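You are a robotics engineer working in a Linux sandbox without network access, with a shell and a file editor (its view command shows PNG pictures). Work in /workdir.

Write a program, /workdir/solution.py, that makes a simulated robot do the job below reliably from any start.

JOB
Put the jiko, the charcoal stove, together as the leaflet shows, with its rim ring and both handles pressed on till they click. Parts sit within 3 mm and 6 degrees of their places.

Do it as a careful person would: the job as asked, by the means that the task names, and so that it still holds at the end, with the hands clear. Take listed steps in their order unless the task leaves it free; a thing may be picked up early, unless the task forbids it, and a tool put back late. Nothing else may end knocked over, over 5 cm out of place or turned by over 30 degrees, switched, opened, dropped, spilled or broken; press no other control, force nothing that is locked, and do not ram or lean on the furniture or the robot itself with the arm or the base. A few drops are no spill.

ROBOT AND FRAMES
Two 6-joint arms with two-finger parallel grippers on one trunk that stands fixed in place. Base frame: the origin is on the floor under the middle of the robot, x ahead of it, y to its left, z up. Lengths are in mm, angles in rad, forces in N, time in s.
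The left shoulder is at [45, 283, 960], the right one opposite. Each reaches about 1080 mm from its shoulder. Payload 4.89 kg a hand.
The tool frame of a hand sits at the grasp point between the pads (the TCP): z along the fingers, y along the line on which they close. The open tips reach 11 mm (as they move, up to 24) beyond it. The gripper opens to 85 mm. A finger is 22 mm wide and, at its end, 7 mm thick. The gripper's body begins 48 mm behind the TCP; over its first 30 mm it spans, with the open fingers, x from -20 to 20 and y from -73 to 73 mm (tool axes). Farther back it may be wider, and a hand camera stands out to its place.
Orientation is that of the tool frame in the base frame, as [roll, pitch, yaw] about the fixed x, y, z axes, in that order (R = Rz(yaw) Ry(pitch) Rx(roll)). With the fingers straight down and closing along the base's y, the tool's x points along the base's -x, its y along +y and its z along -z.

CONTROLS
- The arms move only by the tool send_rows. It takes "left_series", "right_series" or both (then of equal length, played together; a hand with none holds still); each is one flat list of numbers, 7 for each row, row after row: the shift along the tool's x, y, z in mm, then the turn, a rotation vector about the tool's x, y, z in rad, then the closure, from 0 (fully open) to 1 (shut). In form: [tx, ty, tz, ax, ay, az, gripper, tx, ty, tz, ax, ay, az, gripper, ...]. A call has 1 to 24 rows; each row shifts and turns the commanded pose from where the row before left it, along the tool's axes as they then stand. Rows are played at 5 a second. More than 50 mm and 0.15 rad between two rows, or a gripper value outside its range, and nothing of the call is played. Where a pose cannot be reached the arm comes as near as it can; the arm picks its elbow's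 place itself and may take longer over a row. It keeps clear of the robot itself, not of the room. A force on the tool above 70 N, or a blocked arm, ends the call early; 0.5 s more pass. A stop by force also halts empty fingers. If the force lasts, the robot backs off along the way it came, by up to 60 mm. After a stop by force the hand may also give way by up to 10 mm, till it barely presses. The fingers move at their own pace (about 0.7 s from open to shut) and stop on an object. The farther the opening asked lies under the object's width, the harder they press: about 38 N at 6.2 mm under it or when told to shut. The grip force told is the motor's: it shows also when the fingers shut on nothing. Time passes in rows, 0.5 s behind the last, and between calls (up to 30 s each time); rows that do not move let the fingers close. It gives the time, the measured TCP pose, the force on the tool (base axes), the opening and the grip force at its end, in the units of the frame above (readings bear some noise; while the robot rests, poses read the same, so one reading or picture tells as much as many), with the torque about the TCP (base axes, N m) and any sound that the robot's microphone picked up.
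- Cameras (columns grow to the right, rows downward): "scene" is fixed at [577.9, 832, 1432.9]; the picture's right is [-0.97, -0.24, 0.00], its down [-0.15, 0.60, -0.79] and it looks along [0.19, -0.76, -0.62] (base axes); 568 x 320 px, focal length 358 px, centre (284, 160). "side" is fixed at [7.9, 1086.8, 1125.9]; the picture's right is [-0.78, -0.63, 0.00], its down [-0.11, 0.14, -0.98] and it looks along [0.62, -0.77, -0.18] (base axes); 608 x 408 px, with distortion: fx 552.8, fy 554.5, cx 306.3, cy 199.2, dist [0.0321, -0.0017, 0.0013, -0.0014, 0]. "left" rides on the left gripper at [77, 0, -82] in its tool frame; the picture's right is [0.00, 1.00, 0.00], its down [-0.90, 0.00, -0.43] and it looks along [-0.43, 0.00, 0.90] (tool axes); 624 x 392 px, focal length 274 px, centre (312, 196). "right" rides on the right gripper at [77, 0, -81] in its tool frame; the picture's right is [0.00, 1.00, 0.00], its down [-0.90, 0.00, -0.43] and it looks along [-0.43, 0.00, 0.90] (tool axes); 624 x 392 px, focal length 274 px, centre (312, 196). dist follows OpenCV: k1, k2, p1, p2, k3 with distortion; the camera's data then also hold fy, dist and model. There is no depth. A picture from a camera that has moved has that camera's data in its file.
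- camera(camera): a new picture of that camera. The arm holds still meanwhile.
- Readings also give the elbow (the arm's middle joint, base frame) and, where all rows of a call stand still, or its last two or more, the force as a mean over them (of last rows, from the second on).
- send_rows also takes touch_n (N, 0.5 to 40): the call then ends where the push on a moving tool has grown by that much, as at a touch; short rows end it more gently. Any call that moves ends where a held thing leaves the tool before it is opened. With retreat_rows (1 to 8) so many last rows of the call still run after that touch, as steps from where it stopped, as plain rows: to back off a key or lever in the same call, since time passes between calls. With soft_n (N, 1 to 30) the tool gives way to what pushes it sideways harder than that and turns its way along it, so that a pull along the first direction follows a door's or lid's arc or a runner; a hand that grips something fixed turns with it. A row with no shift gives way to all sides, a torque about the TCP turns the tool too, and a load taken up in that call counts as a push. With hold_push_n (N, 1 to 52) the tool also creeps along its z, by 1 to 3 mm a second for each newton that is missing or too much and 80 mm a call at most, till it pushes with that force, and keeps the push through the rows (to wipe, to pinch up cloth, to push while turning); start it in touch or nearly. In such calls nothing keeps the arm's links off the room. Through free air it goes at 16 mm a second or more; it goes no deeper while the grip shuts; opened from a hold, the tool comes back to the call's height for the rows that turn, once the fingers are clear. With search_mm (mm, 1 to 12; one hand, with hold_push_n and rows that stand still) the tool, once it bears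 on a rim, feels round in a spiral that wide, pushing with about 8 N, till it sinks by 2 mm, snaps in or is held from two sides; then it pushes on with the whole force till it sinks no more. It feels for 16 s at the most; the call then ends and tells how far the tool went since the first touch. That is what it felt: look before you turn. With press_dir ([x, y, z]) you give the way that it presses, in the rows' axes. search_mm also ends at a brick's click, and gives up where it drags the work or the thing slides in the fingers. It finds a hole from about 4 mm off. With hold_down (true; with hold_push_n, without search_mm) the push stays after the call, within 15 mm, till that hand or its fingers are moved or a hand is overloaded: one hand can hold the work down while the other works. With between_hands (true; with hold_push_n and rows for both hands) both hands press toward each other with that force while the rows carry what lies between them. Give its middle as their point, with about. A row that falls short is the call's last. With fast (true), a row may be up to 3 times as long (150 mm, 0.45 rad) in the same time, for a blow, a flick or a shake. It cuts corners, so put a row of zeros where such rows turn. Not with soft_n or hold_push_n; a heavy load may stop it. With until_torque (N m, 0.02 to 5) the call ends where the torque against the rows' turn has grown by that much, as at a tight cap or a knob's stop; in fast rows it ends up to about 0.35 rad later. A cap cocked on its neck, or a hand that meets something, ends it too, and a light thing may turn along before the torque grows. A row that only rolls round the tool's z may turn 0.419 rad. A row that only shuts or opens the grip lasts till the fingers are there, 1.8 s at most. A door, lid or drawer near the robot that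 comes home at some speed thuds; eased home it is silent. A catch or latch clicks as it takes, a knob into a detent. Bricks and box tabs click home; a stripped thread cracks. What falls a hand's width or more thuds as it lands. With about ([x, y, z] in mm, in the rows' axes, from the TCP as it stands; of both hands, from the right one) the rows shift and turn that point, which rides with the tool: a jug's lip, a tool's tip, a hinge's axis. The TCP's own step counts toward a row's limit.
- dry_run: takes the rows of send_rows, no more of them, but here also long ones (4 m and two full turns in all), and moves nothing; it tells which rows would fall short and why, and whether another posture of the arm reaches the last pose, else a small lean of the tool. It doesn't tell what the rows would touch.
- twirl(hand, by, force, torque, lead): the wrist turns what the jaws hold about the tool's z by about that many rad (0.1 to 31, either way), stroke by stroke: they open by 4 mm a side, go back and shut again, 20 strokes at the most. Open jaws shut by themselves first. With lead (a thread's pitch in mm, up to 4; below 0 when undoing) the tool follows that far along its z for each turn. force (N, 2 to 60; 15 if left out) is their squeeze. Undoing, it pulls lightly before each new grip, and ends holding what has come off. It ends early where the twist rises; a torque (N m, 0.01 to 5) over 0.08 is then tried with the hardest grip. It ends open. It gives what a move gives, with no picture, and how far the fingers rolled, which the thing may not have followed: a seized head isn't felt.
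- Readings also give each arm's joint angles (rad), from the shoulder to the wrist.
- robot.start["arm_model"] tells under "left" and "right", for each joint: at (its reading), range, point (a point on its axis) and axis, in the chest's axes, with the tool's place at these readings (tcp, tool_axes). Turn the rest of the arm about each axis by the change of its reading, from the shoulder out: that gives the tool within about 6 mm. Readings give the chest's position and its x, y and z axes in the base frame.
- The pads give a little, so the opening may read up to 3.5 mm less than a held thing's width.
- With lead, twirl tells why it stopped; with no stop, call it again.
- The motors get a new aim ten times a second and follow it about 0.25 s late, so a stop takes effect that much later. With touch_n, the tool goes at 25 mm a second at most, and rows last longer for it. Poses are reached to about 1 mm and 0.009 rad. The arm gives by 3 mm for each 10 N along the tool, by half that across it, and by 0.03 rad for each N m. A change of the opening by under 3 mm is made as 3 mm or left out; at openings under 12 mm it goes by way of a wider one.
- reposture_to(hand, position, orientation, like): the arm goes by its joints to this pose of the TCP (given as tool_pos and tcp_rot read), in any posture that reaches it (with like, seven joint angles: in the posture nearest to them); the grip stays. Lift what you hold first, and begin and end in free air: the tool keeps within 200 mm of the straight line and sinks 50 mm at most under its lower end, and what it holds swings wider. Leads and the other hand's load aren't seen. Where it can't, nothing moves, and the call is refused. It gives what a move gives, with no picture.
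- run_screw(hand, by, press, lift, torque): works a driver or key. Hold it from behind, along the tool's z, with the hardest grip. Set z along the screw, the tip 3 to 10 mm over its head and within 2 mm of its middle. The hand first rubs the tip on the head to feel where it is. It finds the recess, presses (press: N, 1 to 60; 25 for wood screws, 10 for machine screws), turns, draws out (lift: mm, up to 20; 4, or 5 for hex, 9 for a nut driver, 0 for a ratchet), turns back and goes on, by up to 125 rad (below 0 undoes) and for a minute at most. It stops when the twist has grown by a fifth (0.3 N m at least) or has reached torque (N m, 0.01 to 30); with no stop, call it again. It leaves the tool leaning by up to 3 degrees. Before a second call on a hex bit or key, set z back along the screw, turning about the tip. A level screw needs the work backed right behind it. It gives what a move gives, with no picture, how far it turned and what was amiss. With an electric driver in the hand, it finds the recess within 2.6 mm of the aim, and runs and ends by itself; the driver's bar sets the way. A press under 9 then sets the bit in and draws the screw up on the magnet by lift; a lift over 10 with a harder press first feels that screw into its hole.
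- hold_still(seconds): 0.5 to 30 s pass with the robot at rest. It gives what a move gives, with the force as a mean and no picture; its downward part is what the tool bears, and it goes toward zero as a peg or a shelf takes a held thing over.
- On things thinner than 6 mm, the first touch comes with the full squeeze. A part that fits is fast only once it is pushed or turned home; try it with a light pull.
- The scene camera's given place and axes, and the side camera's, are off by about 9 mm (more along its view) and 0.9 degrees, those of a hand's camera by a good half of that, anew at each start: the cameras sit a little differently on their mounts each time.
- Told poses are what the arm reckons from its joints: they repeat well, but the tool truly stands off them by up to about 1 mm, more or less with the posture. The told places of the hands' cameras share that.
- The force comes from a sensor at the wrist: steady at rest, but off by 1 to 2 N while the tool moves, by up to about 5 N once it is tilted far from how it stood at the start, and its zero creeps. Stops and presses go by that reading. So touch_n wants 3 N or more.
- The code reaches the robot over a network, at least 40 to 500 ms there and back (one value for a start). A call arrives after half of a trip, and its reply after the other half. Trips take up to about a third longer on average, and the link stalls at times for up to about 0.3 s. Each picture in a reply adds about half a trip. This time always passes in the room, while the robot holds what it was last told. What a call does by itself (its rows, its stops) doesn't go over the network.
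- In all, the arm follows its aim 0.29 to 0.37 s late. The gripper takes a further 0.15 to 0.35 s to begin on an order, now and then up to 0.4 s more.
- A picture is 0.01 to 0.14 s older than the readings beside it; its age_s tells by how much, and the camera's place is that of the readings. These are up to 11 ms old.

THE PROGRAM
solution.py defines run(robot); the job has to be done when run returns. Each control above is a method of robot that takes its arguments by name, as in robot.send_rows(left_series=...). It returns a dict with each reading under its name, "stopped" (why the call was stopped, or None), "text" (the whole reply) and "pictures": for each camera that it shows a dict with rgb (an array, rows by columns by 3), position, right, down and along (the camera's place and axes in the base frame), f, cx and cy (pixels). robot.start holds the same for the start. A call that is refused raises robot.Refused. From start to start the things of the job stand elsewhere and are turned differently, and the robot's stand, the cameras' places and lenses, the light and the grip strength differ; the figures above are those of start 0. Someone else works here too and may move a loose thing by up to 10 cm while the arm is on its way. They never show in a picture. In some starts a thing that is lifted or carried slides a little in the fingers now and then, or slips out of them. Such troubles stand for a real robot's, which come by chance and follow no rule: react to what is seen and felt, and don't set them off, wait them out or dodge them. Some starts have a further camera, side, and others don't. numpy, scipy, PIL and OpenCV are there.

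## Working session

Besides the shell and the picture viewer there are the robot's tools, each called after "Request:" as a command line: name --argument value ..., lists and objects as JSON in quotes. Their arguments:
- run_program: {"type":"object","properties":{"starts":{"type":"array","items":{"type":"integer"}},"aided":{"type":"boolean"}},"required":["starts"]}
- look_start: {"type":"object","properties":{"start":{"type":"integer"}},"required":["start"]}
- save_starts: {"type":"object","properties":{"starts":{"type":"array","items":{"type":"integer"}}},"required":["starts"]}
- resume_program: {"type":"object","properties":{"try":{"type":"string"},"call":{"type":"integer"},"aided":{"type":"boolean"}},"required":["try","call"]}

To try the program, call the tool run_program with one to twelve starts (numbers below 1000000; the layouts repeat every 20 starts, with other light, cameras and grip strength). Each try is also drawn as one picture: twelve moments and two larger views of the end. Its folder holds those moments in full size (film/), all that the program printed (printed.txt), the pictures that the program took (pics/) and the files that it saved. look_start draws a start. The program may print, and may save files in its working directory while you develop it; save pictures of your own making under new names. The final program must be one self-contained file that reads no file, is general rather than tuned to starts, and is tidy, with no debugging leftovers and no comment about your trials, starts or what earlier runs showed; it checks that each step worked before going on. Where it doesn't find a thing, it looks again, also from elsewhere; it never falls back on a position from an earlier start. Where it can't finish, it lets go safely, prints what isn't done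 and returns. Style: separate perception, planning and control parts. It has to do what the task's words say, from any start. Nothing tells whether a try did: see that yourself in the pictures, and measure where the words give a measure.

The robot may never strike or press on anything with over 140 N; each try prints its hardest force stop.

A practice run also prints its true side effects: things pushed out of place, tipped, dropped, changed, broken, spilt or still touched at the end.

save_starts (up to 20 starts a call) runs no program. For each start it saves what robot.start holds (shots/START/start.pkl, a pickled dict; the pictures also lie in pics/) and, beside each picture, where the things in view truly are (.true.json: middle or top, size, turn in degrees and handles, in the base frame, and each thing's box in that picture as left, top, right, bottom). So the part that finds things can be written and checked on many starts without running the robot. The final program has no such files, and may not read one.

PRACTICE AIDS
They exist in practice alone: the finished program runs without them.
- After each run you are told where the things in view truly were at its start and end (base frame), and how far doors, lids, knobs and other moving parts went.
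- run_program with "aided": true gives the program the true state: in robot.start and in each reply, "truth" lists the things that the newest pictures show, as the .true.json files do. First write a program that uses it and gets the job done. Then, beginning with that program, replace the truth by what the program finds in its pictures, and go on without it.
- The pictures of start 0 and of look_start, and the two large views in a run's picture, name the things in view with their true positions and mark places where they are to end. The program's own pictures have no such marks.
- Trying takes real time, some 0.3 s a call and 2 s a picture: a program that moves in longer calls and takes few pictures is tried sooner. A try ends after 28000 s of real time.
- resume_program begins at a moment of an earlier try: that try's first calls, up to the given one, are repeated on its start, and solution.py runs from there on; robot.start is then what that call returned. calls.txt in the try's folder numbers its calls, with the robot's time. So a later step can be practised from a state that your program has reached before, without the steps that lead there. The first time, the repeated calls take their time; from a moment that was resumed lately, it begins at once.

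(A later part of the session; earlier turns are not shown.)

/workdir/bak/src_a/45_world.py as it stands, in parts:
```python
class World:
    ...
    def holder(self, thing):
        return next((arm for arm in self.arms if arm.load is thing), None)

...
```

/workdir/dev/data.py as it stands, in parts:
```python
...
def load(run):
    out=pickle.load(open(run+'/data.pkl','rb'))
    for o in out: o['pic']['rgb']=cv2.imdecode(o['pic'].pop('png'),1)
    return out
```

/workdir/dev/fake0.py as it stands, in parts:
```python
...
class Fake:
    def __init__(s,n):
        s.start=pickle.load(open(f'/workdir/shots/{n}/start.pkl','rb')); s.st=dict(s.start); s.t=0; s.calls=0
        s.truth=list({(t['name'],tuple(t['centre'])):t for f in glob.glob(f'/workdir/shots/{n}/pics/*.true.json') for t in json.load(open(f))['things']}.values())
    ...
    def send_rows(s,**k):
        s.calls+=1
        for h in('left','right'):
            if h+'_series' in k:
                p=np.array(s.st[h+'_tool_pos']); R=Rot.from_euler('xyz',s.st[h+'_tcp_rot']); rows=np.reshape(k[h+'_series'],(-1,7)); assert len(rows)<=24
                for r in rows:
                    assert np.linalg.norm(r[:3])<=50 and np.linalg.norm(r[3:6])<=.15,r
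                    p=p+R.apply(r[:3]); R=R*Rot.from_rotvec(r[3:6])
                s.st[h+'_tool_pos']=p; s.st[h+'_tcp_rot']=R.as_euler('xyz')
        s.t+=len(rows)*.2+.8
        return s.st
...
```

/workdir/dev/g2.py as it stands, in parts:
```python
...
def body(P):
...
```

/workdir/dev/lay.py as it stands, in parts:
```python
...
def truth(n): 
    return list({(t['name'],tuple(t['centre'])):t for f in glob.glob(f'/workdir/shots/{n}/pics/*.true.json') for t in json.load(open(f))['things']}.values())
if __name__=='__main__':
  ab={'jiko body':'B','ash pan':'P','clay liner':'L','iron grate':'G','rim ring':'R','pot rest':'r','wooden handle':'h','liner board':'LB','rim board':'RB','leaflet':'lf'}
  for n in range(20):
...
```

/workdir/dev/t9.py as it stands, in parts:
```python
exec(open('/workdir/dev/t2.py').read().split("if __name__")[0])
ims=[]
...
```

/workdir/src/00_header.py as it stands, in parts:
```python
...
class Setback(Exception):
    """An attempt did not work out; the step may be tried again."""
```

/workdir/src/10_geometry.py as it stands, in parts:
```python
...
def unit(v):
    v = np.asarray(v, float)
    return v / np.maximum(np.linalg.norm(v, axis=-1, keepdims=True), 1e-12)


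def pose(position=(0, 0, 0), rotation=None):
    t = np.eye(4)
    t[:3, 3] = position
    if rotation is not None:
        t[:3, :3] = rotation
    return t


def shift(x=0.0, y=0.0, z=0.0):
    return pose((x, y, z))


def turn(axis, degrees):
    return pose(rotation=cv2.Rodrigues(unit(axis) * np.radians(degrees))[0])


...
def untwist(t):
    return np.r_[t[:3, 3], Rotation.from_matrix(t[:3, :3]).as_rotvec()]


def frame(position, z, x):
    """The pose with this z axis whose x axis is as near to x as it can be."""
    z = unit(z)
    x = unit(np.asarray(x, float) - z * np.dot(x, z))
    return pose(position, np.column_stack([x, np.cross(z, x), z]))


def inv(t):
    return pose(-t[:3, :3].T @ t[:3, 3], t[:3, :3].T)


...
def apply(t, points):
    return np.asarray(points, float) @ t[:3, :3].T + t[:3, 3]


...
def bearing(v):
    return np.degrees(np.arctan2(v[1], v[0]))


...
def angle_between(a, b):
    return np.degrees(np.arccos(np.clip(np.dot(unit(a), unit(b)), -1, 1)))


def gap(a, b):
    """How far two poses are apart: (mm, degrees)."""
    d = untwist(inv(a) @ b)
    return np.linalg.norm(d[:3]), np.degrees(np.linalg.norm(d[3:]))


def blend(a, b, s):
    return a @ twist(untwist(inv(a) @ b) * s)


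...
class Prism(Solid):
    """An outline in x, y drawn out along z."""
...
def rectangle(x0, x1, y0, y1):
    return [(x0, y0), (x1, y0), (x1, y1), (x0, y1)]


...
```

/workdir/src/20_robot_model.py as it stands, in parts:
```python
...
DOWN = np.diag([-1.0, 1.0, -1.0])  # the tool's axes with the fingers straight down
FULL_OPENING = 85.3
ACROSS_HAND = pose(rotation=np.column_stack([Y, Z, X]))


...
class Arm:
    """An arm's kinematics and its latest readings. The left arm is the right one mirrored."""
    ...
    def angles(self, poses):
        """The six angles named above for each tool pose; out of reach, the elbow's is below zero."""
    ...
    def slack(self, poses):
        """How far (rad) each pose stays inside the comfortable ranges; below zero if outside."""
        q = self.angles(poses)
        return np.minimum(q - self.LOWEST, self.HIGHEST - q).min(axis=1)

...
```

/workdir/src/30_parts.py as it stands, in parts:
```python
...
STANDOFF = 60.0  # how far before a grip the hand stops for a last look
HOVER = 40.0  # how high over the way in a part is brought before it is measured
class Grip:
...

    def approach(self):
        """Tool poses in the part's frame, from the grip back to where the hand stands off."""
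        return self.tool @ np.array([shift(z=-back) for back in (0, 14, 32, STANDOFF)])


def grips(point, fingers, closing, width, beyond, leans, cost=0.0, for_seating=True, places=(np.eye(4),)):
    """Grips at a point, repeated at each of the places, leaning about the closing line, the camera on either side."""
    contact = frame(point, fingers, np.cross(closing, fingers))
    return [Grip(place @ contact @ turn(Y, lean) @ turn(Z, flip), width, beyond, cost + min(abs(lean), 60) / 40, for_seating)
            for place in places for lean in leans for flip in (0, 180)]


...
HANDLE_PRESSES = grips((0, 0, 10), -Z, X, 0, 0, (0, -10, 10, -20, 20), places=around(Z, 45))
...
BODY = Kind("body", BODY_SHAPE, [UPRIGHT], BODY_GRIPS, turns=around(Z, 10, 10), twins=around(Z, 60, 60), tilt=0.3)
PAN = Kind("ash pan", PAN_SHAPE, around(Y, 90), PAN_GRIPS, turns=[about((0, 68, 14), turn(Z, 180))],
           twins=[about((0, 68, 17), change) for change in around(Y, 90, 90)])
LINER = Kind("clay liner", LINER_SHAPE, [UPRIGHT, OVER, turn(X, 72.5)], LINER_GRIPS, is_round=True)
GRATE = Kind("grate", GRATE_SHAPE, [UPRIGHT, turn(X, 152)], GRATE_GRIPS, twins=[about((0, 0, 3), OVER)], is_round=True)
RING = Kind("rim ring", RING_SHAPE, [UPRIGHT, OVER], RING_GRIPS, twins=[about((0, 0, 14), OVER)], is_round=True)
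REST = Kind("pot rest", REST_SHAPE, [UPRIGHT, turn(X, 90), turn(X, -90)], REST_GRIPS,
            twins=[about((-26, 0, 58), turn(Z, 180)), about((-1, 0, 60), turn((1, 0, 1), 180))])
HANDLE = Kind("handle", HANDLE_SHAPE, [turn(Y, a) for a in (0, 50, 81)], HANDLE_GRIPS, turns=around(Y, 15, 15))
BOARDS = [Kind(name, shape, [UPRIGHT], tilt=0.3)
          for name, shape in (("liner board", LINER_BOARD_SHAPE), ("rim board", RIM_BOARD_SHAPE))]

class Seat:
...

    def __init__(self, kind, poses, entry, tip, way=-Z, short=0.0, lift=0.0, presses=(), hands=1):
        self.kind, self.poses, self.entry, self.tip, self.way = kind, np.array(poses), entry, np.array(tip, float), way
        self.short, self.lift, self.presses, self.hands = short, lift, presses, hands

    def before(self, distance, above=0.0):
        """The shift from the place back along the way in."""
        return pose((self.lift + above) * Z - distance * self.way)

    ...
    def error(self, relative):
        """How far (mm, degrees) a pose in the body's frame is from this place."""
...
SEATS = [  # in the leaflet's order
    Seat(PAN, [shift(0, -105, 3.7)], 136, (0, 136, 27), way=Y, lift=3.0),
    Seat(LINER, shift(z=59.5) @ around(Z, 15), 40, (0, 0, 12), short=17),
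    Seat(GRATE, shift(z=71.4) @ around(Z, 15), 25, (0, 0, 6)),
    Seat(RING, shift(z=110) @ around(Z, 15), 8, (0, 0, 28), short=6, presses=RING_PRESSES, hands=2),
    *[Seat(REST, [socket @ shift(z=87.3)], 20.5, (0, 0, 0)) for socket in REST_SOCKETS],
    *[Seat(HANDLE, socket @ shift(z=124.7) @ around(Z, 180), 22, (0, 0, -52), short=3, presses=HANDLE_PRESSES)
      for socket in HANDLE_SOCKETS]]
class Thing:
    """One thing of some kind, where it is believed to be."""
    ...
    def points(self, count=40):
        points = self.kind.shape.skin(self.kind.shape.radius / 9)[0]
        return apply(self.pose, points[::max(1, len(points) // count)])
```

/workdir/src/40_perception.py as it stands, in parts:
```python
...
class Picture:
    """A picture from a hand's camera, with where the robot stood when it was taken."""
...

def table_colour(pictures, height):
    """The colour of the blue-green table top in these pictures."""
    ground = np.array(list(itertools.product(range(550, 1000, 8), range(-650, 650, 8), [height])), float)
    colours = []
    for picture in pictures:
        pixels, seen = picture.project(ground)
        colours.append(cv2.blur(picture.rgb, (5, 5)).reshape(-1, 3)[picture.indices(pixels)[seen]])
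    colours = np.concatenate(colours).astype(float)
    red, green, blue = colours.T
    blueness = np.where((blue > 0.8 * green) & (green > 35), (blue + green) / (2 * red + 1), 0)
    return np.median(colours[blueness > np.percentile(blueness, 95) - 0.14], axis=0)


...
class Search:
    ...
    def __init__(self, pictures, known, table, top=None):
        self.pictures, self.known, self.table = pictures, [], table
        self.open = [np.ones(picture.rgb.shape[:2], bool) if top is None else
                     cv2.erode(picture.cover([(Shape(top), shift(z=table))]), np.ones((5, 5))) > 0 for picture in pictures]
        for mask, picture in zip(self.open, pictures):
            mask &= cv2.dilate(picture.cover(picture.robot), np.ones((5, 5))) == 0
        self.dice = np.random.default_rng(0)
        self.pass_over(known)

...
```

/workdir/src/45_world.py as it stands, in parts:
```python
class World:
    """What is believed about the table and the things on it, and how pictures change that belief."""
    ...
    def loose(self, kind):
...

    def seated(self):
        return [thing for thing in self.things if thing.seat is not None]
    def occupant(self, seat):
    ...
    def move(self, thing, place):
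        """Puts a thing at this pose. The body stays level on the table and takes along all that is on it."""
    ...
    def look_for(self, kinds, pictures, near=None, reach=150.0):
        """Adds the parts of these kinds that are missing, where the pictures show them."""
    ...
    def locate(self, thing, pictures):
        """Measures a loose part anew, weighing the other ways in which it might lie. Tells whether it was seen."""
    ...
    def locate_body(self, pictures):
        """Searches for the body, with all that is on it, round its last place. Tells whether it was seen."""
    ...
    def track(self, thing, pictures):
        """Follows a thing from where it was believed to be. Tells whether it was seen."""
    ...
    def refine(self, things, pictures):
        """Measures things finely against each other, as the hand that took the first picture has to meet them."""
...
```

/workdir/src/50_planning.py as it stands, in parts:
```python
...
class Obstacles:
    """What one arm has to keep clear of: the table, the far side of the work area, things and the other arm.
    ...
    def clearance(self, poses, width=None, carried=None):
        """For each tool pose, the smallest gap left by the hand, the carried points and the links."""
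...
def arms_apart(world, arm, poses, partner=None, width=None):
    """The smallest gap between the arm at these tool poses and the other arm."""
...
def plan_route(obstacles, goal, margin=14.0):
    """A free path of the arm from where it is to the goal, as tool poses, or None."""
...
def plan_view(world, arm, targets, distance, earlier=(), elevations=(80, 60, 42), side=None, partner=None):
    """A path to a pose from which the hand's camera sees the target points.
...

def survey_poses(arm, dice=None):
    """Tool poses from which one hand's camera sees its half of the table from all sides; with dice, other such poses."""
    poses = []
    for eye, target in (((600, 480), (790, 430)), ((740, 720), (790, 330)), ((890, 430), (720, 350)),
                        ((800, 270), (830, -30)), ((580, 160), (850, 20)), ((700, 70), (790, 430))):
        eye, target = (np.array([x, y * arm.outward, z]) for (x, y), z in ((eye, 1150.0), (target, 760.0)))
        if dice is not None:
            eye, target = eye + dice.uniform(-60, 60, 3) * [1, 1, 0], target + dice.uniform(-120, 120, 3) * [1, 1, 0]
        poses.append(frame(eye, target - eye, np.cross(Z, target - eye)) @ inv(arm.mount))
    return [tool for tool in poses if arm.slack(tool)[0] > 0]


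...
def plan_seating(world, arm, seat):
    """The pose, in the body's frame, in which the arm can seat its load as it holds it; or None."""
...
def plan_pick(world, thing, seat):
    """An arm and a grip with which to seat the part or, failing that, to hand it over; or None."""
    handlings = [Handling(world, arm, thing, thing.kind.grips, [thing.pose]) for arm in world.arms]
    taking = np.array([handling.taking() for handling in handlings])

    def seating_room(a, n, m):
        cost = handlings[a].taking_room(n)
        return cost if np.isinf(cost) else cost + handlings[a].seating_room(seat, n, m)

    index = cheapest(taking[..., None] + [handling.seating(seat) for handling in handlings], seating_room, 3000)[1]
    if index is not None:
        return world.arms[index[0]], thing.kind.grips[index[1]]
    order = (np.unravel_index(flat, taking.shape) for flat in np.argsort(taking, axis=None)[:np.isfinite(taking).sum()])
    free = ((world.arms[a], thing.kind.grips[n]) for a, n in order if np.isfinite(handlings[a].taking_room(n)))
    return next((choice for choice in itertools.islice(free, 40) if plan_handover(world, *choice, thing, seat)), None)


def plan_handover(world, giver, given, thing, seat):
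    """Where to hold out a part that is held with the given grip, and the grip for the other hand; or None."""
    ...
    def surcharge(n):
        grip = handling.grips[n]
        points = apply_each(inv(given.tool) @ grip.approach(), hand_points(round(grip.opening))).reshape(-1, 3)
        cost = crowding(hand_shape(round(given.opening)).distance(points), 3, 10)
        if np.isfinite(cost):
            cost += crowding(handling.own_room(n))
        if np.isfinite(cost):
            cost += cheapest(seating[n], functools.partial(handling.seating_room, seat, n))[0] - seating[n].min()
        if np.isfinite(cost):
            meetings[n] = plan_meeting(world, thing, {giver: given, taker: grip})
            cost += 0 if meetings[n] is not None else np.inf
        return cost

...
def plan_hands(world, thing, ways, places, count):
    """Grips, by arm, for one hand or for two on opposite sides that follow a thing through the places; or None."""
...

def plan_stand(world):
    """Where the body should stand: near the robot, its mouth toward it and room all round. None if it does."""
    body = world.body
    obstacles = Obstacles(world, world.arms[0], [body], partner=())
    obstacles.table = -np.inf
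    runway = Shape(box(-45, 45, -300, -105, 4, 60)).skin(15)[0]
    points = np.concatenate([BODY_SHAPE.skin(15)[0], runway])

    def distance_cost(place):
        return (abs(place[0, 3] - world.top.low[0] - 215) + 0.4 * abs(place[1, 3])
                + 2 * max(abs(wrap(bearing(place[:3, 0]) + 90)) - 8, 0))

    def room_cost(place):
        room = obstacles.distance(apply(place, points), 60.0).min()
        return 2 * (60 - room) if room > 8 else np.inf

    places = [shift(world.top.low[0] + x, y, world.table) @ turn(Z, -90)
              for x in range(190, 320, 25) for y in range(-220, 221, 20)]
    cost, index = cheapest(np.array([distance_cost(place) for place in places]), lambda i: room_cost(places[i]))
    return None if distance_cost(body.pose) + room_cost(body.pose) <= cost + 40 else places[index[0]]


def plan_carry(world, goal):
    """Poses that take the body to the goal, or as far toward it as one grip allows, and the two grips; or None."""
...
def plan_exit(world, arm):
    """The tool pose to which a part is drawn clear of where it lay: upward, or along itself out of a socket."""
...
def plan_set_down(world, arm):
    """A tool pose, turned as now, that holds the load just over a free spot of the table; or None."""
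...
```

```bash
cd /workdir; cat > src/60_control.py <<'E'
# =====================================================================================
# Control: the only part that talks to the robot
# =====================================================================================

class Driver:
    """Plays tool paths, works the grippers and keeps the arms' readings up to date."""

    def __init__(self, robot):
        self.robot = robot
        self.arms = [Arm("left"), Arm("right")]
        self.clicks = 0
        self.read(robot.start)
        for arm in self.arms:
            arm.closure = float(np.clip(1 - arm.width / FULL_OPENING, 0, 1))
            photo = self.photo(arm)
            arm.mount = inv(arm.pose) @ frame(photo["position"], photo["along"], photo["right"])

    def read(self, reply):
        for arm in self.arms:
            arm.pose = pose(reply[f"{arm.side}_tool_pos"],
                            Rotation.from_euler("xyz", reply[f"{arm.side}_tcp_rot"]).as_matrix())
            arm.width = float(np.clip(reply[f"{arm.side}_width"], 0, FULL_OPENING))
            arm.force = np.array(reply[f"{arm.side}_force"], float)
            if arm.load is not None:
                arm.load.pose = arm.pose @ arm.hold
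        self.clicks += any(word in str(reply.get("heard", "")) for word in ("snap", "click"))

    def photo(self, arm):
        return self.robot.camera(camera=arm.side)["pictures"][arm.side]

    def play(self, paths, **options):
        """Runs each arm through its tool poses, one a row. Returns why it stopped early, or None."""
        count = max(map(len, paths.values()))
        rows = {}
        for arm, poses in paths.items():
            poses = [arm.pose, *poses, *[poses[-1]] * (count - len(poses))]
            rows[arm] = [[*untwist(inv(a) @ b), arm.closure] for a, b in zip(poses, poses[1:])]
        for begin in range(0, count, 24):
            series = {f"{arm.side}_series": [float(v) for row in rows[arm][begin:begin + 24] for v in row] for arm in rows}
            try:
                reply = self.robot.send_rows(**series, **options)
            except self.robot.Refused as refusal:
                raise Setback(f"a move was refused: {refusal}") from None
            self.read(reply)
            for arm in self.arms:
                if arm.load is not None and not arm.grip.is_filled(arm.width):
                    raise Setback(f"the {arm.load.kind.name} left the {arm.side} hand")
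            if reply["stopped"]:
                return reply["stopped"]
        return None

    def set_openings(self, widths):
        """Opens or shuts the hands, given by arm, and waits for the fingers."""
        closures = {arm: float(np.clip(1 - width / FULL_OPENING, 0, 1)) for arm, width in widths.items()}
        changed = [arm for arm in closures if abs(closures[arm] - arm.closure) > 0.01]
        for arm in changed:
            arm.closure = closures[arm]
        if changed:
            self.play({arm: [arm.pose] * 4 for arm in changed})

    def slide(self, goals, step=10.0, touch=None):
        """Moves straight to the goals, at most `step` mm a row. With `touch` (N) it stops at a touch."""
        gaps = np.array([gap(arm.pose, goal) for arm, goal in goals.items()])
        count = int(max(gaps[:, 0].max() / step, gaps[:, 1].max() / min(step / 2, 6))) + 1
        paths = {arm: [blend(arm.pose, goal, min(i + 1, count) / count) for i in range(count + 1)] for arm, goal in goals.items()}
        return self.play(paths, **({"touch_n": touch} if touch else {}))

    def settle(self, arm, goal, point=(0, 0, 0), touch=6.0):
        """Moves straight to a goal close by, then takes up what a point of the tool's frame is still off."""
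        stopped = self.slide({arm: goal}, touch=touch) if gap(arm.pose, goal)[1] > 0.6 else None
        for _ in range(3):
            miss = apply(goal, point) - apply(arm.pose, point)
            if stopped or np.linalg.norm(miss) < 0.35:
                break
            stopped = self.slide({arm: pose(miss) @ arm.pose}, touch=touch)
        if stopped:
            raise Setback(f"the {arm.side} hand met something: {stopped}")

    def follow(self, arm, path):
        """Runs through a path in free air and comes to rest at its end."""
        stopped = self.play({arm: [*path, path[-1]]})
        if not stopped and gap(arm.pose, path[-1])[0] > 2.5:
            stopped = self.slide({arm: path[-1]})
        if stopped:
            raise Setback(f"the {arm.side} arm was stopped on its way: {stopped}")

    def press(self, arms, way, most):
        """Pushes along a direction, a little harder at a time, till it clicks or each hand gives `most` N; then lets up."""
        clicks, free = self.clicks, {arm: arm.force for arm in arms}

        def pushes():
            return {arm: (free[arm] - arm.force) @ way for arm in arms}

        for _ in range(14):
            going = [arm for arm, push in pushes().items() if push < most]
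            if self.clicks > clicks or not going or self.slide({arm: pose(2.5 * way) @ arm.pose for arm in going}):
                break
        self.slide({arm: pose(-way * (max(push, 0) / STIFFNESS + 1.5)) @ arm.pose for arm, push in pushes().items()})
        return self.clicks > clicks


E
cat > src/70_job.py <<'E'
# =====================================================================================
# The job
# =====================================================================================

ATTEMPTS = 10  # for each step
CLOSE_ENOUGH = (2.2, 4.0)  # mm and degrees between a part and its place


class Job:
    """Works through the leaflet. A step that meets a setback is taken up again from how things then stand."""

    def __init__(self, robot):
        self.driver = Driver(robot)
        self.arms = self.driver.arms
        self.world = World(self.arms)
        self.dice = np.random.default_rng(0)

    # ----- moving through free air

    def park(self, arm):
        goal = pose((600, 520 * arm.outward, 1090), DOWN)
        if arm.load is None and gap(arm.pose, goal)[0] > 10:
            path = plan_route(Obstacles(self.world, arm), goal)
            if path:
                self.driver.follow(arm, path)

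    def go(self, arm, goal, then=()):
        """Takes the tool to the goal. The other arm makes way if need be, also for the poses that come then."""
        other = self.world.other(arm)
        if arms_apart(self.world, arm, [goal, *then]) < 14:
            self.park(other)
        path = plan_route(Obstacles(self.world, arm), goal)
        if path is None:
            self.park(other)
            path = plan_route(Obstacles(self.world, arm), goal) or plan_route(Obstacles(self.world, arm), goal, 5.0)
        if path is None:
            raise Setback(f"there is no free way for the {arm.side} arm")
        self.driver.follow(arm, path)

    def back_out(self, arms, distance=STANDOFF):
        self.driver.slide({arm: arm.pose @ shift(z=-distance) for arm in arms}, step=15.0, touch=12.0)

    # ----- looking

    def picture(self, arm):
        return Picture(self.driver.photo(arm), arm, self.arms)

    def survey(self, dice=None):
        """Pictures of the whole table."""
        pictures = []
        for arm in self.arms:
            for tool in survey_poses(arm, dice):
                self.go(arm, tool)
                pictures.append(self.picture(arm))
        return pictures

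    def views(self, targets, distance, count=2):
        """Pictures of the target points from different sides, by the nearer hand that is free."""
        centre = targets.mean(axis=0)
        arms = sorted((arm for arm in self.arms if arm.load is None), key=lambda arm: -arm.outward * centre[1])
        pictures = []
        for _ in range(count):
            earlier = [unit(centre - picture.camera[:3, 3]) for picture in pictures]
            for arm in arms:
                path = plan_view(self.world, arm, targets, distance, earlier)
                if path:
                    self.driver.follow(arm, path)
                    pictures.append(self.picture(arm))
                    break
        if not pictures:
            raise Setback("there is no free place to look from")
        return pictures

    def watch(self, holder, seat, poses):
        """Brings the free hand's camera to see the seat's opening from the side while the holder is at the poses."""
        world, arm = self.world, self.world.other(holder)
        targets = apply(world.body.pose @ seat.poses[0], seat.tip + np.outer(seat.entry + np.array([0, 10, 25, 45]), -seat.way))
        ahead = unit(targets[0] - (holder.pose @ holder.mount)[:3, 3])
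        distance = 170 + 0.6 * seat.kind.shape.radius
        path = plan_view(world, arm, targets, distance, [ahead], (50, 35, 20), unit(np.cross(ahead, Z)), [holder.pose, *poses])
        if path:
            self.driver.follow(arm, path)

    def find_body(self):
        for distance in (300, 360):
            if self.world.locate_body(self.views(self.world.body.points(), distance, 3)):
                return
        raise Setback("the body is not to be seen")

    def fetch(self, kind):
        """A loose part of this kind, measured from close by, and the pictures of it."""
        world = self.world
        if not world.loose(kind):
            world.look_for([kind], self.survey(self.dice))
        if not world.loose(kind):
            raise Setback(f"no {kind.name} is to be seen")
        thing = min(world.loose(kind), key=lambda thing: np.linalg.norm(thing.middle - world.body.middle))
        for _ in range(3):
            believed = thing.middle
            pictures = self.views(thing.points(), 150 + 0.8 * kind.shape.radius)
            if not world.locate(thing, pictures):
                break
            if np.linalg.norm(thing.middle - believed) < 25:
                return thing, pictures
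        world.things.remove(thing)
        world.look_for([kind], self.views(thing.points(), 340, 3), thing.middle, 260.0)
        raise Setback(f"the {kind.name} was not where it was last seen")

    # ----- gripping

    def close_in(self, thing, hands, earlier=()):
        """Grips a thing with the hands (a grip for each arm), after a last look from close by."""
        world, driver = self.world, self.driver
        driver.set_openings({arm: grip.opening for arm, grip in hands.items()})
        self.stand_off(thing, hands)
        pictures = [self.picture(arm) for arm in hands]
        believed = thing.pose
        if not world.track(thing, pictures):
            raise Setback(f"the {thing.kind.name} has been moved")
        moved = np.linalg.norm(thing.middle - apply(believed, thing.kind.shape.middle))
        if moved > 8:
            raise Setback(f"the {thing.kind.name} has been moved")
        world.move(thing, believed)
        world.refine([thing], [*pictures, *earlier])
        for arm, grip in hands.items():
            driver.settle(arm, thing.pose @ grip.tool @ shift(z=-28))
        driver.slide({arm: thing.pose @ grip.tool for arm, grip in hands.items()}, step=5.0, touch=4.5)
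        if any(gap(arm.pose, thing.pose @ grip.tool)[0] > 3.5 for arm, grip in hands.items()):
            self.back_out(hands)
            raise Setback(f"a finger met something on its way to the {thing.kind.name}")
        driver.set_openings(dict.fromkeys(hands, 0.0))
        if not all(grip.is_filled(arm.width) and arm.width < grip.width + 5 for arm, grip in hands.items()):
            self.let_go(hands)
            raise Setback(f"the {thing.kind.name} was not gripped as meant")

    def stand_off(self, thing, hands):
        """Brings the hands to where they stand off before their grips."""
        for arm, grip in hands.items():
            self.go(arm, thing.pose @ grip.approach()[-1], thing.pose @ grip.approach())

    def let_go(self, hands):
        """Opens the hands, a little at first so that what they held settles gently, and draws them back."""
        for arm in hands:
            arm.load = None
        self.driver.set_openings({arm: min(grip.width + 5, grip.opening) for arm, grip in hands.items()})
        self.driver.set_openings({arm: grip.opening for arm, grip in hands.items()})
        self.back_out(hands)

    def take_up(self, arm, thing, grip):
        arm.load, arm.grip = thing, copy.copy(grip)

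    def pick(self, seat):
        """Takes up a part for the seat. Gives the arm that holds it."""
        thing, pictures = self.fetch(seat.kind)
        choice = plan_pick(self.world, thing, seat)
        if choice is None:
            raise Setback(f"no grip reaches the {thing.kind.name}")
        arm, grip = choice
        self.close_in(thing, {arm: grip}, pictures)
        self.take_up(arm, thing, grip)
        if self.driver.slide({arm: plan_exit(self.world, arm)}, step=6.0, touch=18.0):
            self.let_go({arm: grip})
            raise Setback(f"the {thing.kind.name} is caught on something")
        self.world.track(thing, [self.picture(arm)])
        return arm

    def hand_over(self, giver, seat):
        """Passes the load to the other hand, in a grip with which it can be seated. Gives that arm."""
        thing, given, taker = giver.load, giver.grip, self.world.other(giver)
        plan = plan_handover(self.world, giver, given, thing, seat)
        if plan is None:
            self.set_down(giver)
            raise Setback(f"the {thing.kind.name} can't be seated as it is held")
        place, grip = plan
        self.go(giver, place @ given.tool)
        self.close_in(thing, {taker: grip}, [self.picture(giver)])
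        self.take_up(taker, thing, grip)
        self.let_go({giver: given})
        return taker

    def set_down(self, arm):
        """Puts the load on a free spot of the table."""
        goal = plan_set_down(self.world, arm)
        if goal is not None:
            self.go(arm, goal)
        self.driver.slide({arm: shift(z=-60) @ arm.pose}, step=4.0, touch=4.0)
        self.let_go({arm: arm.grip})

    # ----- the steps

    def read_scene(self):
        self.world.read_scene(self.survey() if self.world.top is None else self.survey(self.dice))
        if self.world.body is None:
            raise Setback("the body is not to be seen")

    def stand_body(self):
        """Carries the body, with both hands, to where its mouth faces the robot and all of it is in reach."""
        world = self.world
        for _ in range(6):
            goal = plan_stand(world)
            plan = None if goal is None else plan_carry(world, goal)
            if plan is None:
                return
            places, hands = plan
            self.close_in(world.body, hands)
            places = pose(world.body.pose[:3, 3] - places[0][:3, 3]) @ places
            holds = {arm: inv(places[0]) @ arm.pose for arm in hands}
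            lifts = np.r_[2, 5, 8, np.full(len(places) + 1, 11.0)]
            stages = [places[0]] * 3 + [*places, places[-1]]
            self.driver.play({arm: [shift(z=lift) @ place @ hold for lift, place in zip(lifts, stages)] for arm, hold in holds.items()})
            self.driver.slide({arm: shift(z=-11) @ arm.pose for arm in hands}, step=2.5)
            arm = self.arms[0]
            world.move(world.body, arm.pose @ inv(holds[arm]))
            self.let_go(hands)
            if not world.track(world.body, [self.picture(arm) for arm in hands]):
                self.find_body()

    def measure_load(self, arm):
        """Measures the held part and the body against each other."""
        world, thing = self.world, arm.load
        pictures = [self.picture(arm), self.picture(world.other(arm))]
        if not world.track(world.body, pictures):
            raise Setback("the body has been moved")
        if not world.track(thing, pictures):
            raise Setback(f"the {thing.kind.name} is not to be seen in the hand")
        world.refine([thing, world.body], pictures)

    def insert(self, arm, seat, place):
        """Eases the held part into its seat, to the given pose in the body's frame, and lets go of it."""
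        world, driver, thing = self.world, self.driver, arm.load

        def tool(back, above=0.0):
            return world.body.pose @ seat.before(back, above) @ place @ arm.grip.tool

        def tip():
            return apply(arm.hold, seat.tip)

        def way():
            return world.body.pose[:3, :3] @ seat.way

        def short_by():
            return (apply(tool(0), tip()) - apply(arm.pose, tip())) @ way()

        self.go(arm, tool(seat.entry + 10, HOVER), [tool(seat.short)])
        self.watch(arm, seat, [tool(seat.short), tool(seat.short) @ shift(z=-STANDOFF)])
        self.measure_load(arm)
        if np.any(np.greater(gap(arm.pose, tool(seat.entry + 10, HOVER)), (15, 8))):
            raise Setback(f"the {thing.kind.name} has shifted")
        for _ in range(3):
            driver.settle(arm, tool(seat.entry + 10), tip())
            self.measure_load(arm)
            driver.settle(arm, tool(seat.entry + 5), tip())
            driver.slide({arm: pose((short_by() + 2) * way()) @ arm.pose}, step=4.0, touch=4.5)
            if short_by() < seat.entry - 6:
                break
            driver.slide({arm: pose(-14 * way()) @ arm.pose})
        else:
            raise Setback(f"the {thing.kind.name} did not find its opening")
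        if short_by() > seat.short + 2.5:
            driver.slide({arm: pose((short_by() + 2) * way()) @ arm.pose}, step=3.0, touch=5.0)
        if seat.hands == 1:
            thing.clicked = driver.press([arm], way(), 28.0)
        self.let_go({arm: arm.grip})
        thing.seat = seat
        thing.pose = world.body.pose @ place

    def press_home(self, thing):
        """Presses a part with the shut finger tips till it clicks."""
        seat, driver = thing.seat, self.driver
        hands = plan_hands(self.world, thing, seat.presses, [thing.pose], seat.hands)
        if hands is None:
            raise Setback(f"the {thing.kind.name} is out of reach for pressing")
        driver.set_openings(dict.fromkeys(hands, 0.0))
        self.stand_off(thing, hands)
        for arm, grip in hands.items():
            driver.settle(arm, shift(z=12) @ thing.pose @ grip.tool)
            driver.slide({arm: shift(z=-18) @ arm.pose}, step=2.5, touch=3.5)
        thing.clicked = driver.press(list(hands), -Z, 28.0)
        self.back_out(hands)

    def inspect(self, thing, pictures):
        """Whether the pictures show the part in its place."""
        world = self.world
        if not (world.track(world.body, pictures) and world.track(thing, pictures)):
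            return False
        world.refine([thing, world.body], pictures)
        return np.all(np.less_equal(world.error(thing), CLOSE_ENOUGH))

    def check(self, thing):
        """Makes sure by eye that a part is in its place. One that is not counts as loose again."""
        if self.inspect(thing, [self.picture(arm) for arm in self.arms]):
            return
        self.find_body()
        if not self.inspect(thing, self.views(thing.points(), 170 + 0.8 * thing.kind.shape.radius, 3)):
            thing.seat, thing.clicked = None, False
            raise Setback(f"the {thing.kind.name} is not in its place")

    def fill(self, seat):
        """Takes the step of the leaflet that fills this seat, or what is left of it."""
        world = self.world
        if world.occupant(seat) is None:
            arm = next((arm for arm in self.arms if arm.load is not None), None) or self.pick(seat)
            place = plan_seating(world, arm, seat)
            if place is None:
                arm = self.hand_over(arm, seat)
                place = plan_seating(world, arm, seat)
            if place is None:
                raise Setback(f"the {seat.kind.name} can't be seated as it is held")
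            self.insert(arm, seat, place)
        thing = world.occupant(seat)
        self.check(thing)
        if seat.presses and not thing.clicked:
            self.press_home(thing)
            self.check(thing)
            if not thing.clicked:
                raise Setback(f"the {thing.kind.name} did not click")

    def recover(self):
        """After a setback: a part that has left its hand is taken to lie under where it was."""
        for arm in self.arms:
            if arm.load is not None and not arm.grip.is_filled(arm.width):
                thing, arm.load = arm.load, None
                thing.pose = shift(z=self.world.table - thing.points(300)[:, 2].min()) @ thing.pose

    def attempt(self, step, *arguments):
        """Tries a step till it works. Gives the last setback if it never does."""
        trouble = None
        for _ in range(ATTEMPTS):
            try:
                return step(*arguments)
            except Setback as setback:
                trouble = setback
                self.recover()
        return trouble

    def run(self):
        steps = [("finding the stove", self.read_scene), ("standing the body within reach", self.stand_body),
                 *((f"fitting the {seat.kind.name}", functools.partial(self.fill, seat)) for seat in SEATS)]
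        for number, (_, step) in enumerate(steps):
            trouble = self.attempt(step)
            if trouble:
                print(f"Not done: {', '.join(name for name, _ in steps[number:])}. Last setback: {trouble}.")
                break
        for arm in self.arms:
            if arm.load is not None:
                self.attempt(self.set_down, arm)
        for arm in self.arms:
            self.attempt(self.park, arm)


def run(robot):
    Job(robot).run()
E
python - <<'E'
def sub(f,a,b,n=1):
    s=open(f).read(); assert s.count(a)>=1,(f,a); open(f,'w').write(s.replace(a,b) if n==0 else s.replace(a,b,n))
sub('/workdir/src/30_parts.py','''    def approach(self):''','''    def is_filled(self, width):
        """Whether shut fingers that read this width can still hold the part."""
        return width > self.width - min(4.5, 0.8 * self.width)

    def approach(self):''')
sub('/workdir/src/20_robot_model.py','''FULL_OPENING = 85.3
''','''FULL_OPENING = 85.3
STIFFNESS = 1.9  # N for each mm by which an arm gives
''')
sub('/workdir/src/30_parts.py','presses=(), hands=1):','presses=(), hands=0):')
sub('/workdir/src/30_parts.py','short=3, presses=HANDLE_PRESSES)','short=3, presses=HANDLE_PRESSES, hands=1)')
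sub('/workdir/src/70_job.py','''        self.world.read_scene(self.survey() if self.world.top is None else self.survey(self.dice))
''','''        self.world.read_scene(self.survey())
''')
sub('/workdir/src/70_job.py','''    def survey(self, dice=None):
        """Pictures of the whole table."""
        pictures = []
        for arm in self.arms:
            for tool in survey_poses(arm, dice):''','''    def survey(self):
        """Pictures of the whole table, from other places each time."""
        pictures, seed = [], next(self.surveys)
        for arm in self.arms:
            for tool in survey_poses(arm, seed):''')
sub('/workdir/src/70_job.py','self.survey(self.dice)','self.survey()')
sub('/workdir/src/70_job.py','self.dice = np.random.default_rng(0)','self.surveys = itertools.count()')
sub('/workdir/src/50_planning.py','''def survey_poses(arm, dice=None):
    """Tool poses from which one hand's camera sees its half of the table from all sides; with dice, other such poses."""
    poses = []''','''def survey_poses(arm, seed):
    """Tool poses from which one hand's camera sees its half of the table from all sides; a seed varies them."""
    poses, dice = [], np.random.default_rng(seed)''')
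sub('/workdir/src/50_planning.py','if dice is not None:','if seed:')
E
cat > dev/kin.py <<'E'
# kinematic stand-in with perfect perception: exercises planners and job logic
import sys,time,pickle,glob,json
src=''.join(open(f).read() for f in sorted(glob.glob('/workdir/src/*.py')))
exec(compile(src,'sol','exec'))
np.set_printoptions(precision=1,suppress=True,linewidth=200)
sys.path.insert(0,'/workdir/dev'); from lay import truth
KINDS={'jiko body':BODY,'ash pan':PAN,'clay liner':LINER,'iron grate':GRATE,'rim ring':RING,'pot rest':REST,'wooden handle':HANDLE,'liner board':BOARDS[0],'rim board':BOARDS[1]}
MID={'jiko body':(0,6.9,59),'ash pan':(0,51.5,19),'wooden handle':(0,0,-21)}
def mid(n): return np.array(MID.get(n,KINDS[n].shape.middle))
def things(n):
    out=[]
    for t in truth(n):
        if t['name'] in KINDS:
            R=turn(Z,t['yaw'])
            if t['name']=='wooden handle': R=R@turn(Y,t['tilt'])
            th=Thing(KINDS[t['name']],shift(*t['centre'])@R@shift(*-mid(t['name'])))
            if th.kind is HANDLE: th.pose=shift(z=max(0,740-th.points(999)[:,2].min()))@th.pose
            out.append(th)
    return out
class Fake:
    class Refused(Exception): pass
    def __init__(s,n):
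        s.start=pickle.load(open(f'/workdir/shots/{n}/start.pkl','rb')); s.st=dict(s.start); s.t=0; s.calls=0; s.pics=0; s.cl={'left':0,'right':0}; s.want={}
    def camera(s,camera): s.pics+=1; return dict(pictures=s.start['pictures'])
    def send_rows(s,**k):
        s.calls+=1; s.st=dict(s.st); s.st['heard']=[]
        for h in('left','right'):
            if h+'_series' in k:
                p=np.array(s.st[h+'_tool_pos']); R=Rotation.from_euler('xyz',s.st[h+'_tcp_rot']); rows=np.reshape(k[h+'_series'],(-1,7)); assert len(rows)<=24
                for r in rows:
                    assert np.linalg.norm(r[:3])<=50 and np.linalg.norm(r[3:6])<=.15,r
                    p=p+R.apply(r[:3]); R=R*Rotation.from_rotvec(r[3:6])
                s.st[h+'_tool_pos']=p; s.st[h+'_tcp_rot']=R.as_euler('xyz'); s.st[h+'_width']=85.3*(1-rows[-1,6]) if rows[-1,6]<1 else s.want.get(h,0)
        s.t+=len(rows)*.2+.8
        return s.st
def timed(name):
    f=globals()[name]
    def g(*a,**k):
        t=time.process_time(); r=f(*a,**k); t=time.process_time()-t; CPU[name]=CPU.get(name,0)+t
        if r is None and name not in('plan_stand','plan_meeting','plan_handover'): print('      ',name,'-> None',f'{t:.1f}s')
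        return r
    globals()[name]=g
CPU={}
for nm in 'plan_route plan_view plan_pick plan_seating plan_hands plan_stand plan_carry plan_handover plan_exit'.split(): timed(nm)
def desc(arm,T): q=arm.angles(T)[0]; return f"{arm.side[0]} {T[:3,3]} lean {angle_between(T[:3,2],-Z):.0f} slack {arm.slack(T)[0]:.2f}"
class KJob(Job):
    def picture(s,arm):
        s.driver.robot.pics+=1
        class P: camera=arm.pose@arm.mount
        return P
    def close_in(s,thing,hands,earlier=()):
        for a,g in hands.items():
            s.driver.robot.want[a.side]=g.width
            if V: print(f'   grip {thing.kind.name:10s} w{g.width:.0f} pt {g.point} ',desc(a,thing.pose@g.tool))
        Job.close_in(s,thing,hands,earlier)
    def insert(s,arm,seat,place):
        T=s.world.body.pose@seat.before(seat.short)@place@arm.grip.tool
        if V: print(f'   seat {seat.kind.name:10s}',desc(arm,T),'room',Obstacles(s.world,arm,partner=()).clearance(T))
        Job.insert(s,arm,seat,place)
    def watch(s,h,seat,poses):
        Job.watch(s,h,seat,poses); o=s.world.other(h); c=o.pose@o.mount; tip=apply(s.world.body.pose@seat.before(seat.entry)@seat.poses[0],seat.tip); a=unit(tip-c[:3,3]); b=unit(tip-(h.pose@h.mount)[:3,3])
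        if V: print(f'        watch d {np.linalg.norm(tip-c[:3,3]):.0f} off-axis {angle_between(a,c[:3,2]):.0f} elev {90-angle_between(a,-Z):.0f} between {angle_between(a,b):.0f}')
    def attempt(s,step,*a):
        try: return step(*a)
        except Setback as e: print('   SETBACK',e); return e
World.track=World.locate=lambda s,t,p:True
World.refine=lambda *a:None
Driver.press=lambda s,a,w,m:True
V=int(os.environ.get('V',0)) if (os:=__import__('os')) else 0
def setup(n,edit=None):
    def rs(s,p):
        s.things=things(n); s.body=next(t for t in s.things if t.kind is BODY); s.table=740.; s.far=max(1000,s.body.pose[0,3]+120)
        e=580 if min(t.pose[0,3] for t in s.things if t.kind in BOARDS)<800 else 632
        s.top=Prism([rectangle(e,1300,-660,660)],-1,0); s.move(s.body,s.body.pose)
        if edit: edit(s)
    World.read_scene=rs
if __name__=='__main__':
  for n in map(int,sys.argv[1:]):
    if not any(t.kind in BOARDS for t in things(n)): continue
    print('layout',n); setup(n); CPU.clear(); f=Fake(n); j=KJob(f); j.run(); b=j.world.body.pose
    print(f'   t {f.t:.0f} calls {f.calls} pics {f.pics} body {b[:2,3]} {bearing(b[:3,0]):.0f} cpu',{k[5:]:round(v) for k,v in CPU.items()})
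E
V=1 timeout 550 python dev/kin.py 0 5
```

```text
layout 0
   grip body       w3 pt [-86.2 -15.2 107.8]  l [886.5 104.6 860.2] lean 21 slack 0.58
   grip body       w3 pt [ 86.2  15.2 107.8]  r [918.3 -77.3 859.8] lean 26 slack 0.53
   grip ash pan    w13 pt [  0. -18.  19.]  r [ 651.1 -510.2  774.9] lean 15 slack 0.47
   seat ash pan    r [719.7  40.  781.6] lean 15 slack 0.72 room [9.5]
        watch d 301 off-axis 6 elev 19 between 53
   grip clay liner w14 pt [-13.4 -76.   61.6]  r [ 801.2 -221.1  819.2] lean 17 slack 1.00
   seat clay liner r [771.8  12.6 887.2] lean 17 slack 0.81 room [3.7]
        watch d 255 off-axis 10 elev 24 between 55
   grip grate      w14 pt [ 0.  0. 19.]  l [ 690.  -181.   784.5] lean 0 slack 0.33
   seat grate      l [847.   40.  846.9] lean 0 slack 0.35 room [22.8]
        watch d 223 off-axis 13 elev 25 between 90
   grip rim ring   w24 pt [14.8 84.2 24. ]  l [787.3 309.1 791.1] lean 0 slack 1.00
   seat rim ring   l [769.5  76.1 898.1] lean 0 slack 0.78 room [1.3]
        watch d 265 off-axis 13 elev 39 between 70
   grip pot rest   w8 pt [-1.  0. 56.]  l [712.3 248.7 817.9] lean 30 slack 0.63
   seat pot rest   l [949.3  40.  896.7] lean 30 slack 0.42 room [2.8]
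        watch d 263 off-axis 13 elev 24 between 65
   grip pot rest   w8 pt [-1.  0. 56.]  l [711.4 328.  820. ] lean 0 slack 0.85
   seat pot rest   l [792.  135.3 898.8] lean 0 slack 0.80 room [1.6]
        watch d 204 off-axis 10 elev 25 between 70
   grip pot rest   w8 pt [-1.  0. 56.]  l [709.4 415.  820. ] lean 0 slack 0.82
   seat pot rest   l [792.  -55.3 898.8] lean 0 slack 0.27 room [1.6]
        watch d 204 off-axis 10 elev 25 between 46
   grip handle     w79 pt [0. 0. 0.]  r [ 893.2 -352.4  767.8] lean 36 slack 0.37
   seat handle     r [847.  -95.6 875.1] lean 45 slack 0.36 room [19.9]
        watch d 268 off-axis 13 elev 24 between 87
   grip handle     w26 pt [  0.   0. -24.]  r [ 861.2 -474.9  766.9] lean 6 slack 0.68
       plan_seating -> None 0.0s
   grip handle     w20 pt [0. 0. 0.]  l [ 726.9 -243.8  890.5] lean 73 slack 0.38
   seat handle     l [847.  176.6 882.3] lean 30 slack 0.63 room [12.1]
        watch d 208 off-axis 10 elev 25 between 51
   t 510 calls 197 pics 112 body [847.  40.] -90 cpu {'route': 3, 'stand': 0, 'hands': 3, 'carry': 0, 'view': 18, 'pick': 9, 'exit': 0, 'seating': 0, 'handover': 1}
layout 5
   grip body       w3 pt [-43.7  75.8 107.8]  l [823.  107.8 858.6] lean 36 slack 0.95
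   grip body       w3 pt [ 43.8 -75.8 107.8]  r [909.4 -54.6 859.8] lean 26 slack 0.38
   grip ash pan    w13 pt [  0. -18.  19.]  r [ 804.2 -380.   783.9] lean 15 slack 0.91
   seat ash pan    r [719.7  40.  781.6] lean 15 slack 0.72 room [9.5]
        watch d 295 off-axis 6 elev 19 between 70
   grip clay liner w14 pt [-13.4 -76.   61.6]  r [ 801.2 -221.1  819.2] lean 17 slack 1.00
   seat clay liner r [771.8  12.6 887.2] lean 17 slack 0.81 room [3.7]
        watch d 329 off-axis 12 elev 23 between 56
   grip grate      w14 pt [ 0.  0. 19.]  l [ 706.  -190.   784.5] lean 0 slack 0.30
   seat grate      l [847.   40.  846.9] lean 0 slack 0.35 room [22.8]
        watch d 223 off-axis 14 elev 25 between 90
   grip rim ring   w24 pt [80.3 29.2 24. ]  l [788.7 264.8 791.1] lean 0 slack 0.99
   seat rim ring   l [762.8  54.8 898.1] lean 0 slack 0.77 room [1.3]
        watch d 265 off-axis 13 elev 39 between 48
   grip pot rest   w8 pt [-1.  0. 56.]  l [702.4 227.7 817.9] lean 30 slack 0.63
   seat pot rest   l [949.3  40.  896.7] lean 30 slack 0.42 room [2.8]
        watch d 263 off-axis 12 elev 24 between 65
   grip pot rest   w8 pt [-1.  0. 56.]  l [705.1 307.  820. ] lean 0 slack 0.84
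   seat pot rest   l [792.  135.3 898.8] lean 0 slack 0.80 room [1.6]
        watch d 204 off-axis 10 elev 25 between 70
   grip pot rest   w8 pt [-1.  0. 56.]  l [709.1 394.  820. ] lean 0 slack 0.82
   seat pot rest   l [792.  -55.3 898.8] lean 0 slack 0.27 room [1.6]
        watch d 204 off-axis 10 elev 25 between 46
   grip handle     w79 pt [0. 0. 0.]  r [ 768.8 -340.1  769.1] lean 21 slack 0.65
   seat handle     r [847.  -97.3 872.9] lean 60 slack 0.10 room [21.2]
        watch d 268 off-axis 13 elev 24 between 92
   grip handle     w26 pt [  0.   0. -24.]  r [ 793.7 -448.6  769.8] lean 2 slack 0.97
       plan_seating -> None 0.0s
   grip handle     w20 pt [0. 0. 0.]  l [ 726.9 -153.8  890.5] lean 73 slack 0.41
   seat handle     l [847.  176.6 882.3] lean 30 slack 0.63 room [12.1]
        watch d 268 off-axis 12 elev 24 between 46
   t 522 calls 200 pics 112 body [847.  40.] -90 cpu {'route': 3, 'stand': 0, 'hands': 3, 'carry': 0, 'view': 17, 'pick': 9, 'exit': 0, 'seating': 0, 'handover': 1}
```

```bash
cd /workdir; ls runs/011_start119 runs/011_start119/pics | head -30; cat dev/data.py; sed -n 40,48p runs/009_start1/printed.txt | cut -c1-600; timeout 500 python dev/kin.py 1 2 3 4 6 8 9 10 > /tmp/k1.txt 2>&1 & timeout 500 python dev/kin.py 11 12 13 14 15 17 18 19 > /tmp/k2.txt 2>&1; wait; cat /tmp/k1.txt /tmp/k2.txt
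```

```text
runs/011_start119:
calls.txt
data.pkl
film
film.png
pics
printed.txt
solution.py

runs/011_start119/pics:
000_left.json
000_left.png
000_right.json
000_right.png
000_scene.json
000_scene.png
000_side.json
000_side.png
001_left.json
001_left.png
002_right.json
002_right.png
004_right.json
004_right.png
007_left.json
007_left.png
009_left.json
009_left.png
012_left.json
012_left.png
import pickle,glob,cv2,numpy as np
def runs(): return sorted(glob.glob('/workdir/runs/01[01]_start*'),key=lambda f:int(f.split('start')[1]))
def load(run):
    out=pickle.load(open(run+'/data.pkl','rb'))
    for o in out: o['pic']['rgb']=cv2.imdecode(o['pic'].pop('png'),1)
    return out
right_joint angles: [0.26, 0.782, 0.0, 1.124, 1.957, 1.377, 0.272]
right_elbow: [347.9, -335.9, 1262.2]
left joints allow a turn about the tool's z of: [3.142, -2.793]
right joints allow a turn about the tool's z of: [2.793, -3.316]
chest position: [-0.7, 0.0, 959.9]
chest axes: [[1.0, 0.0, 0.0007], [0.0, 1.0, 0.0], [-0.0007, 0.0, 1.0]]
heard: snap
['stopped', 'text', 't', 'left_tool_pos', 'left_tcp_rot', 'left_force', 'left_wrist_torque', 'left_width', 'left_gripper_force', 'left_joint angles', 'left_elbow', 'right_tool_pos', 'right_tcp_rot', 'right_force', 'right_wrist_torque', 'right_width', 'right_gripper_force', 'right_joint angles', 'right_elbow', "left joints allow a turn about the tool's z of", "right joints allow a turn about the tool's z of", 'chest position', 'chest axes', 'heard', 'truth', 'pictures']
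[([769.0, 45.0, 864.0], 0.0, 0, [850.0, 878.0])]
layout 1
       plan_seating -> None 0.0s
   t 508 calls 189 pics 108 body [769.2  44.8] -97 cpu {'route': 3, 'stand': 0, 'view': 19, 'pick': 15, 'exit': 0, 'seating': 0, 'hands': 6, 'handover': 1}
layout 2
       plan_seating -> None 0.0s
   t 521 calls 199 pics 112 body [847.  -0.] -90 cpu {'route': 2, 'stand': 0, 'hands': 2, 'carry': 0, 'view': 14, 'pick': 9, 'exit': 0, 'seating': 0, 'handover': 0}
layout 3
       plan_seating -> None 0.0s
   t 510 calls 197 pics 112 body [795. -20.] -90 cpu {'route': 3, 'stand': 0, 'hands': 5, 'carry': 0, 'view': 17, 'pick': 11, 'exit': 0, 'seating': 0, 'handover': 1}
layout 4
       plan_seating -> None 0.0s
   t 527 calls 201 pics 112 body [795.  -0.] -90 cpu {'route': 2, 'stand': 0, 'hands': 6, 'carry': 0, 'view': 17, 'pick': 10, 'exit': 0, 'seating': 0, 'handover': 1}
layout 6
       plan_seating -> None 0.0s
   t 523 calls 201 pics 112 body [847.  40.] -90 cpu {'route': 3, 'stand': 0, 'hands': 3, 'carry': 0, 'view': 15, 'pick': 10, 'exit': 0, 'seating': 0, 'handover': 0}
layout 8
       plan_seating -> None 0.0s
   t 558 calls 205 pics 112 body [847.   0.] -90 cpu {'route': 3, 'stand': 0, 'hands': 2, 'carry': 0, 'view': 18, 'pick': 10, 'exit': 0, 'seating': 0, 'handover': 2}
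layout 9
       plan_seating -> None 0.0s
   t 527 calls 202 pics 112 body [795. 100.] -90 cpu {'route': 3, 'stand': 0, 'hands': 4, 'carry': 0, 'view': 17, 'pick': 14, 'exit': 0, 'seating': 0, 'handover': 1}
layout 10
       plan_seating -> None 0.0s
   t 510 calls 196 pics 112 body [795.  40.] -90 cpu {'route': 3, 'stand': 0, 'hands': 5, 'carry': 0, 'view': 17, 'pick': 12, 'exit': 0, 'seating': 0, 'handover': 1}
layout 11
       plan_seating -> None 0.0s
   t 539 calls 202 pics 112 body [795.  -0.] -90 cpu {'route': 3, 'stand': 0, 'hands': 6, 'carry': 0, 'view': 17, 'pick': 13, 'exit': 0, 'seating': 0, 'handover': 2}
layout 12
       plan_seating -> None 0.0s
   t 517 calls 197 pics 112 body [795. -60.] -90 cpu {'route': 2, 'stand': 0, 'hands': 4, 'carry': 0, 'view': 18, 'pick': 10, 'exit': 0, 'seating': 0, 'handover': 2}
layout 13
   t 531 calls 195 pics 110 body [795.  -0.] -90 cpu {'route': 3, 'stand': 0, 'hands': 6, 'carry': 0, 'view': 19, 'pick': 12, 'exit': 0, 'seating': 0}
layout 14
       plan_seating -> None 0.0s
   t 571 calls 215 pics 116 body [847.  40.] -90 cpu {'route': 3, 'stand': 0, 'hands': 3, 'carry': 0, 'view': 18, 'pick': 11, 'exit': 0, 'seating': 0, 'handover': 1}
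layout 15
       plan_seating -> None 0.0s
       plan_seating -> None 0.0s
   t 591 calls 217 pics 114 body [795.  -0.] -90 cpu {'route': 3, 'stand': 0, 'hands': 6, 'carry': 0, 'view': 17, 'handover': 1, 'pick': 11, 'exit': 0, 'seating': 0}
layout 17
       plan_seating -> None 0.0s
       plan_seating -> None 0.0s
   t 582 calls 212 pics 114 body [ 795. -100.] -90 cpu {'route': 3, 'stand': 0, 'hands': 4, 'carry': 0, 'view': 17, 'pick': 11, 'exit': 0, 'seating': 0, 'handover': 2}
layout 18
       plan_seating -> None 0.0s
   t 513 calls 197 pics 112 body [795.  -0.] -90 cpu {'route': 3, 'stand': 0, 'hands': 6, 'carry': 0, 'view': 17, 'pick': 12, 'exit': 0, 'seating': 0, 'handover': 1}
layout 19
       plan_seating -> None 0.0s
   t 514 calls 195 pics 112 body [847. -40.] -90 cpu {'route': 3, 'stand': 0, 'hands': 3, 'carry': 0, 'view': 18, 'pick': 7, 'exit': 0, 'seating': 0, 'handover': 1}
```

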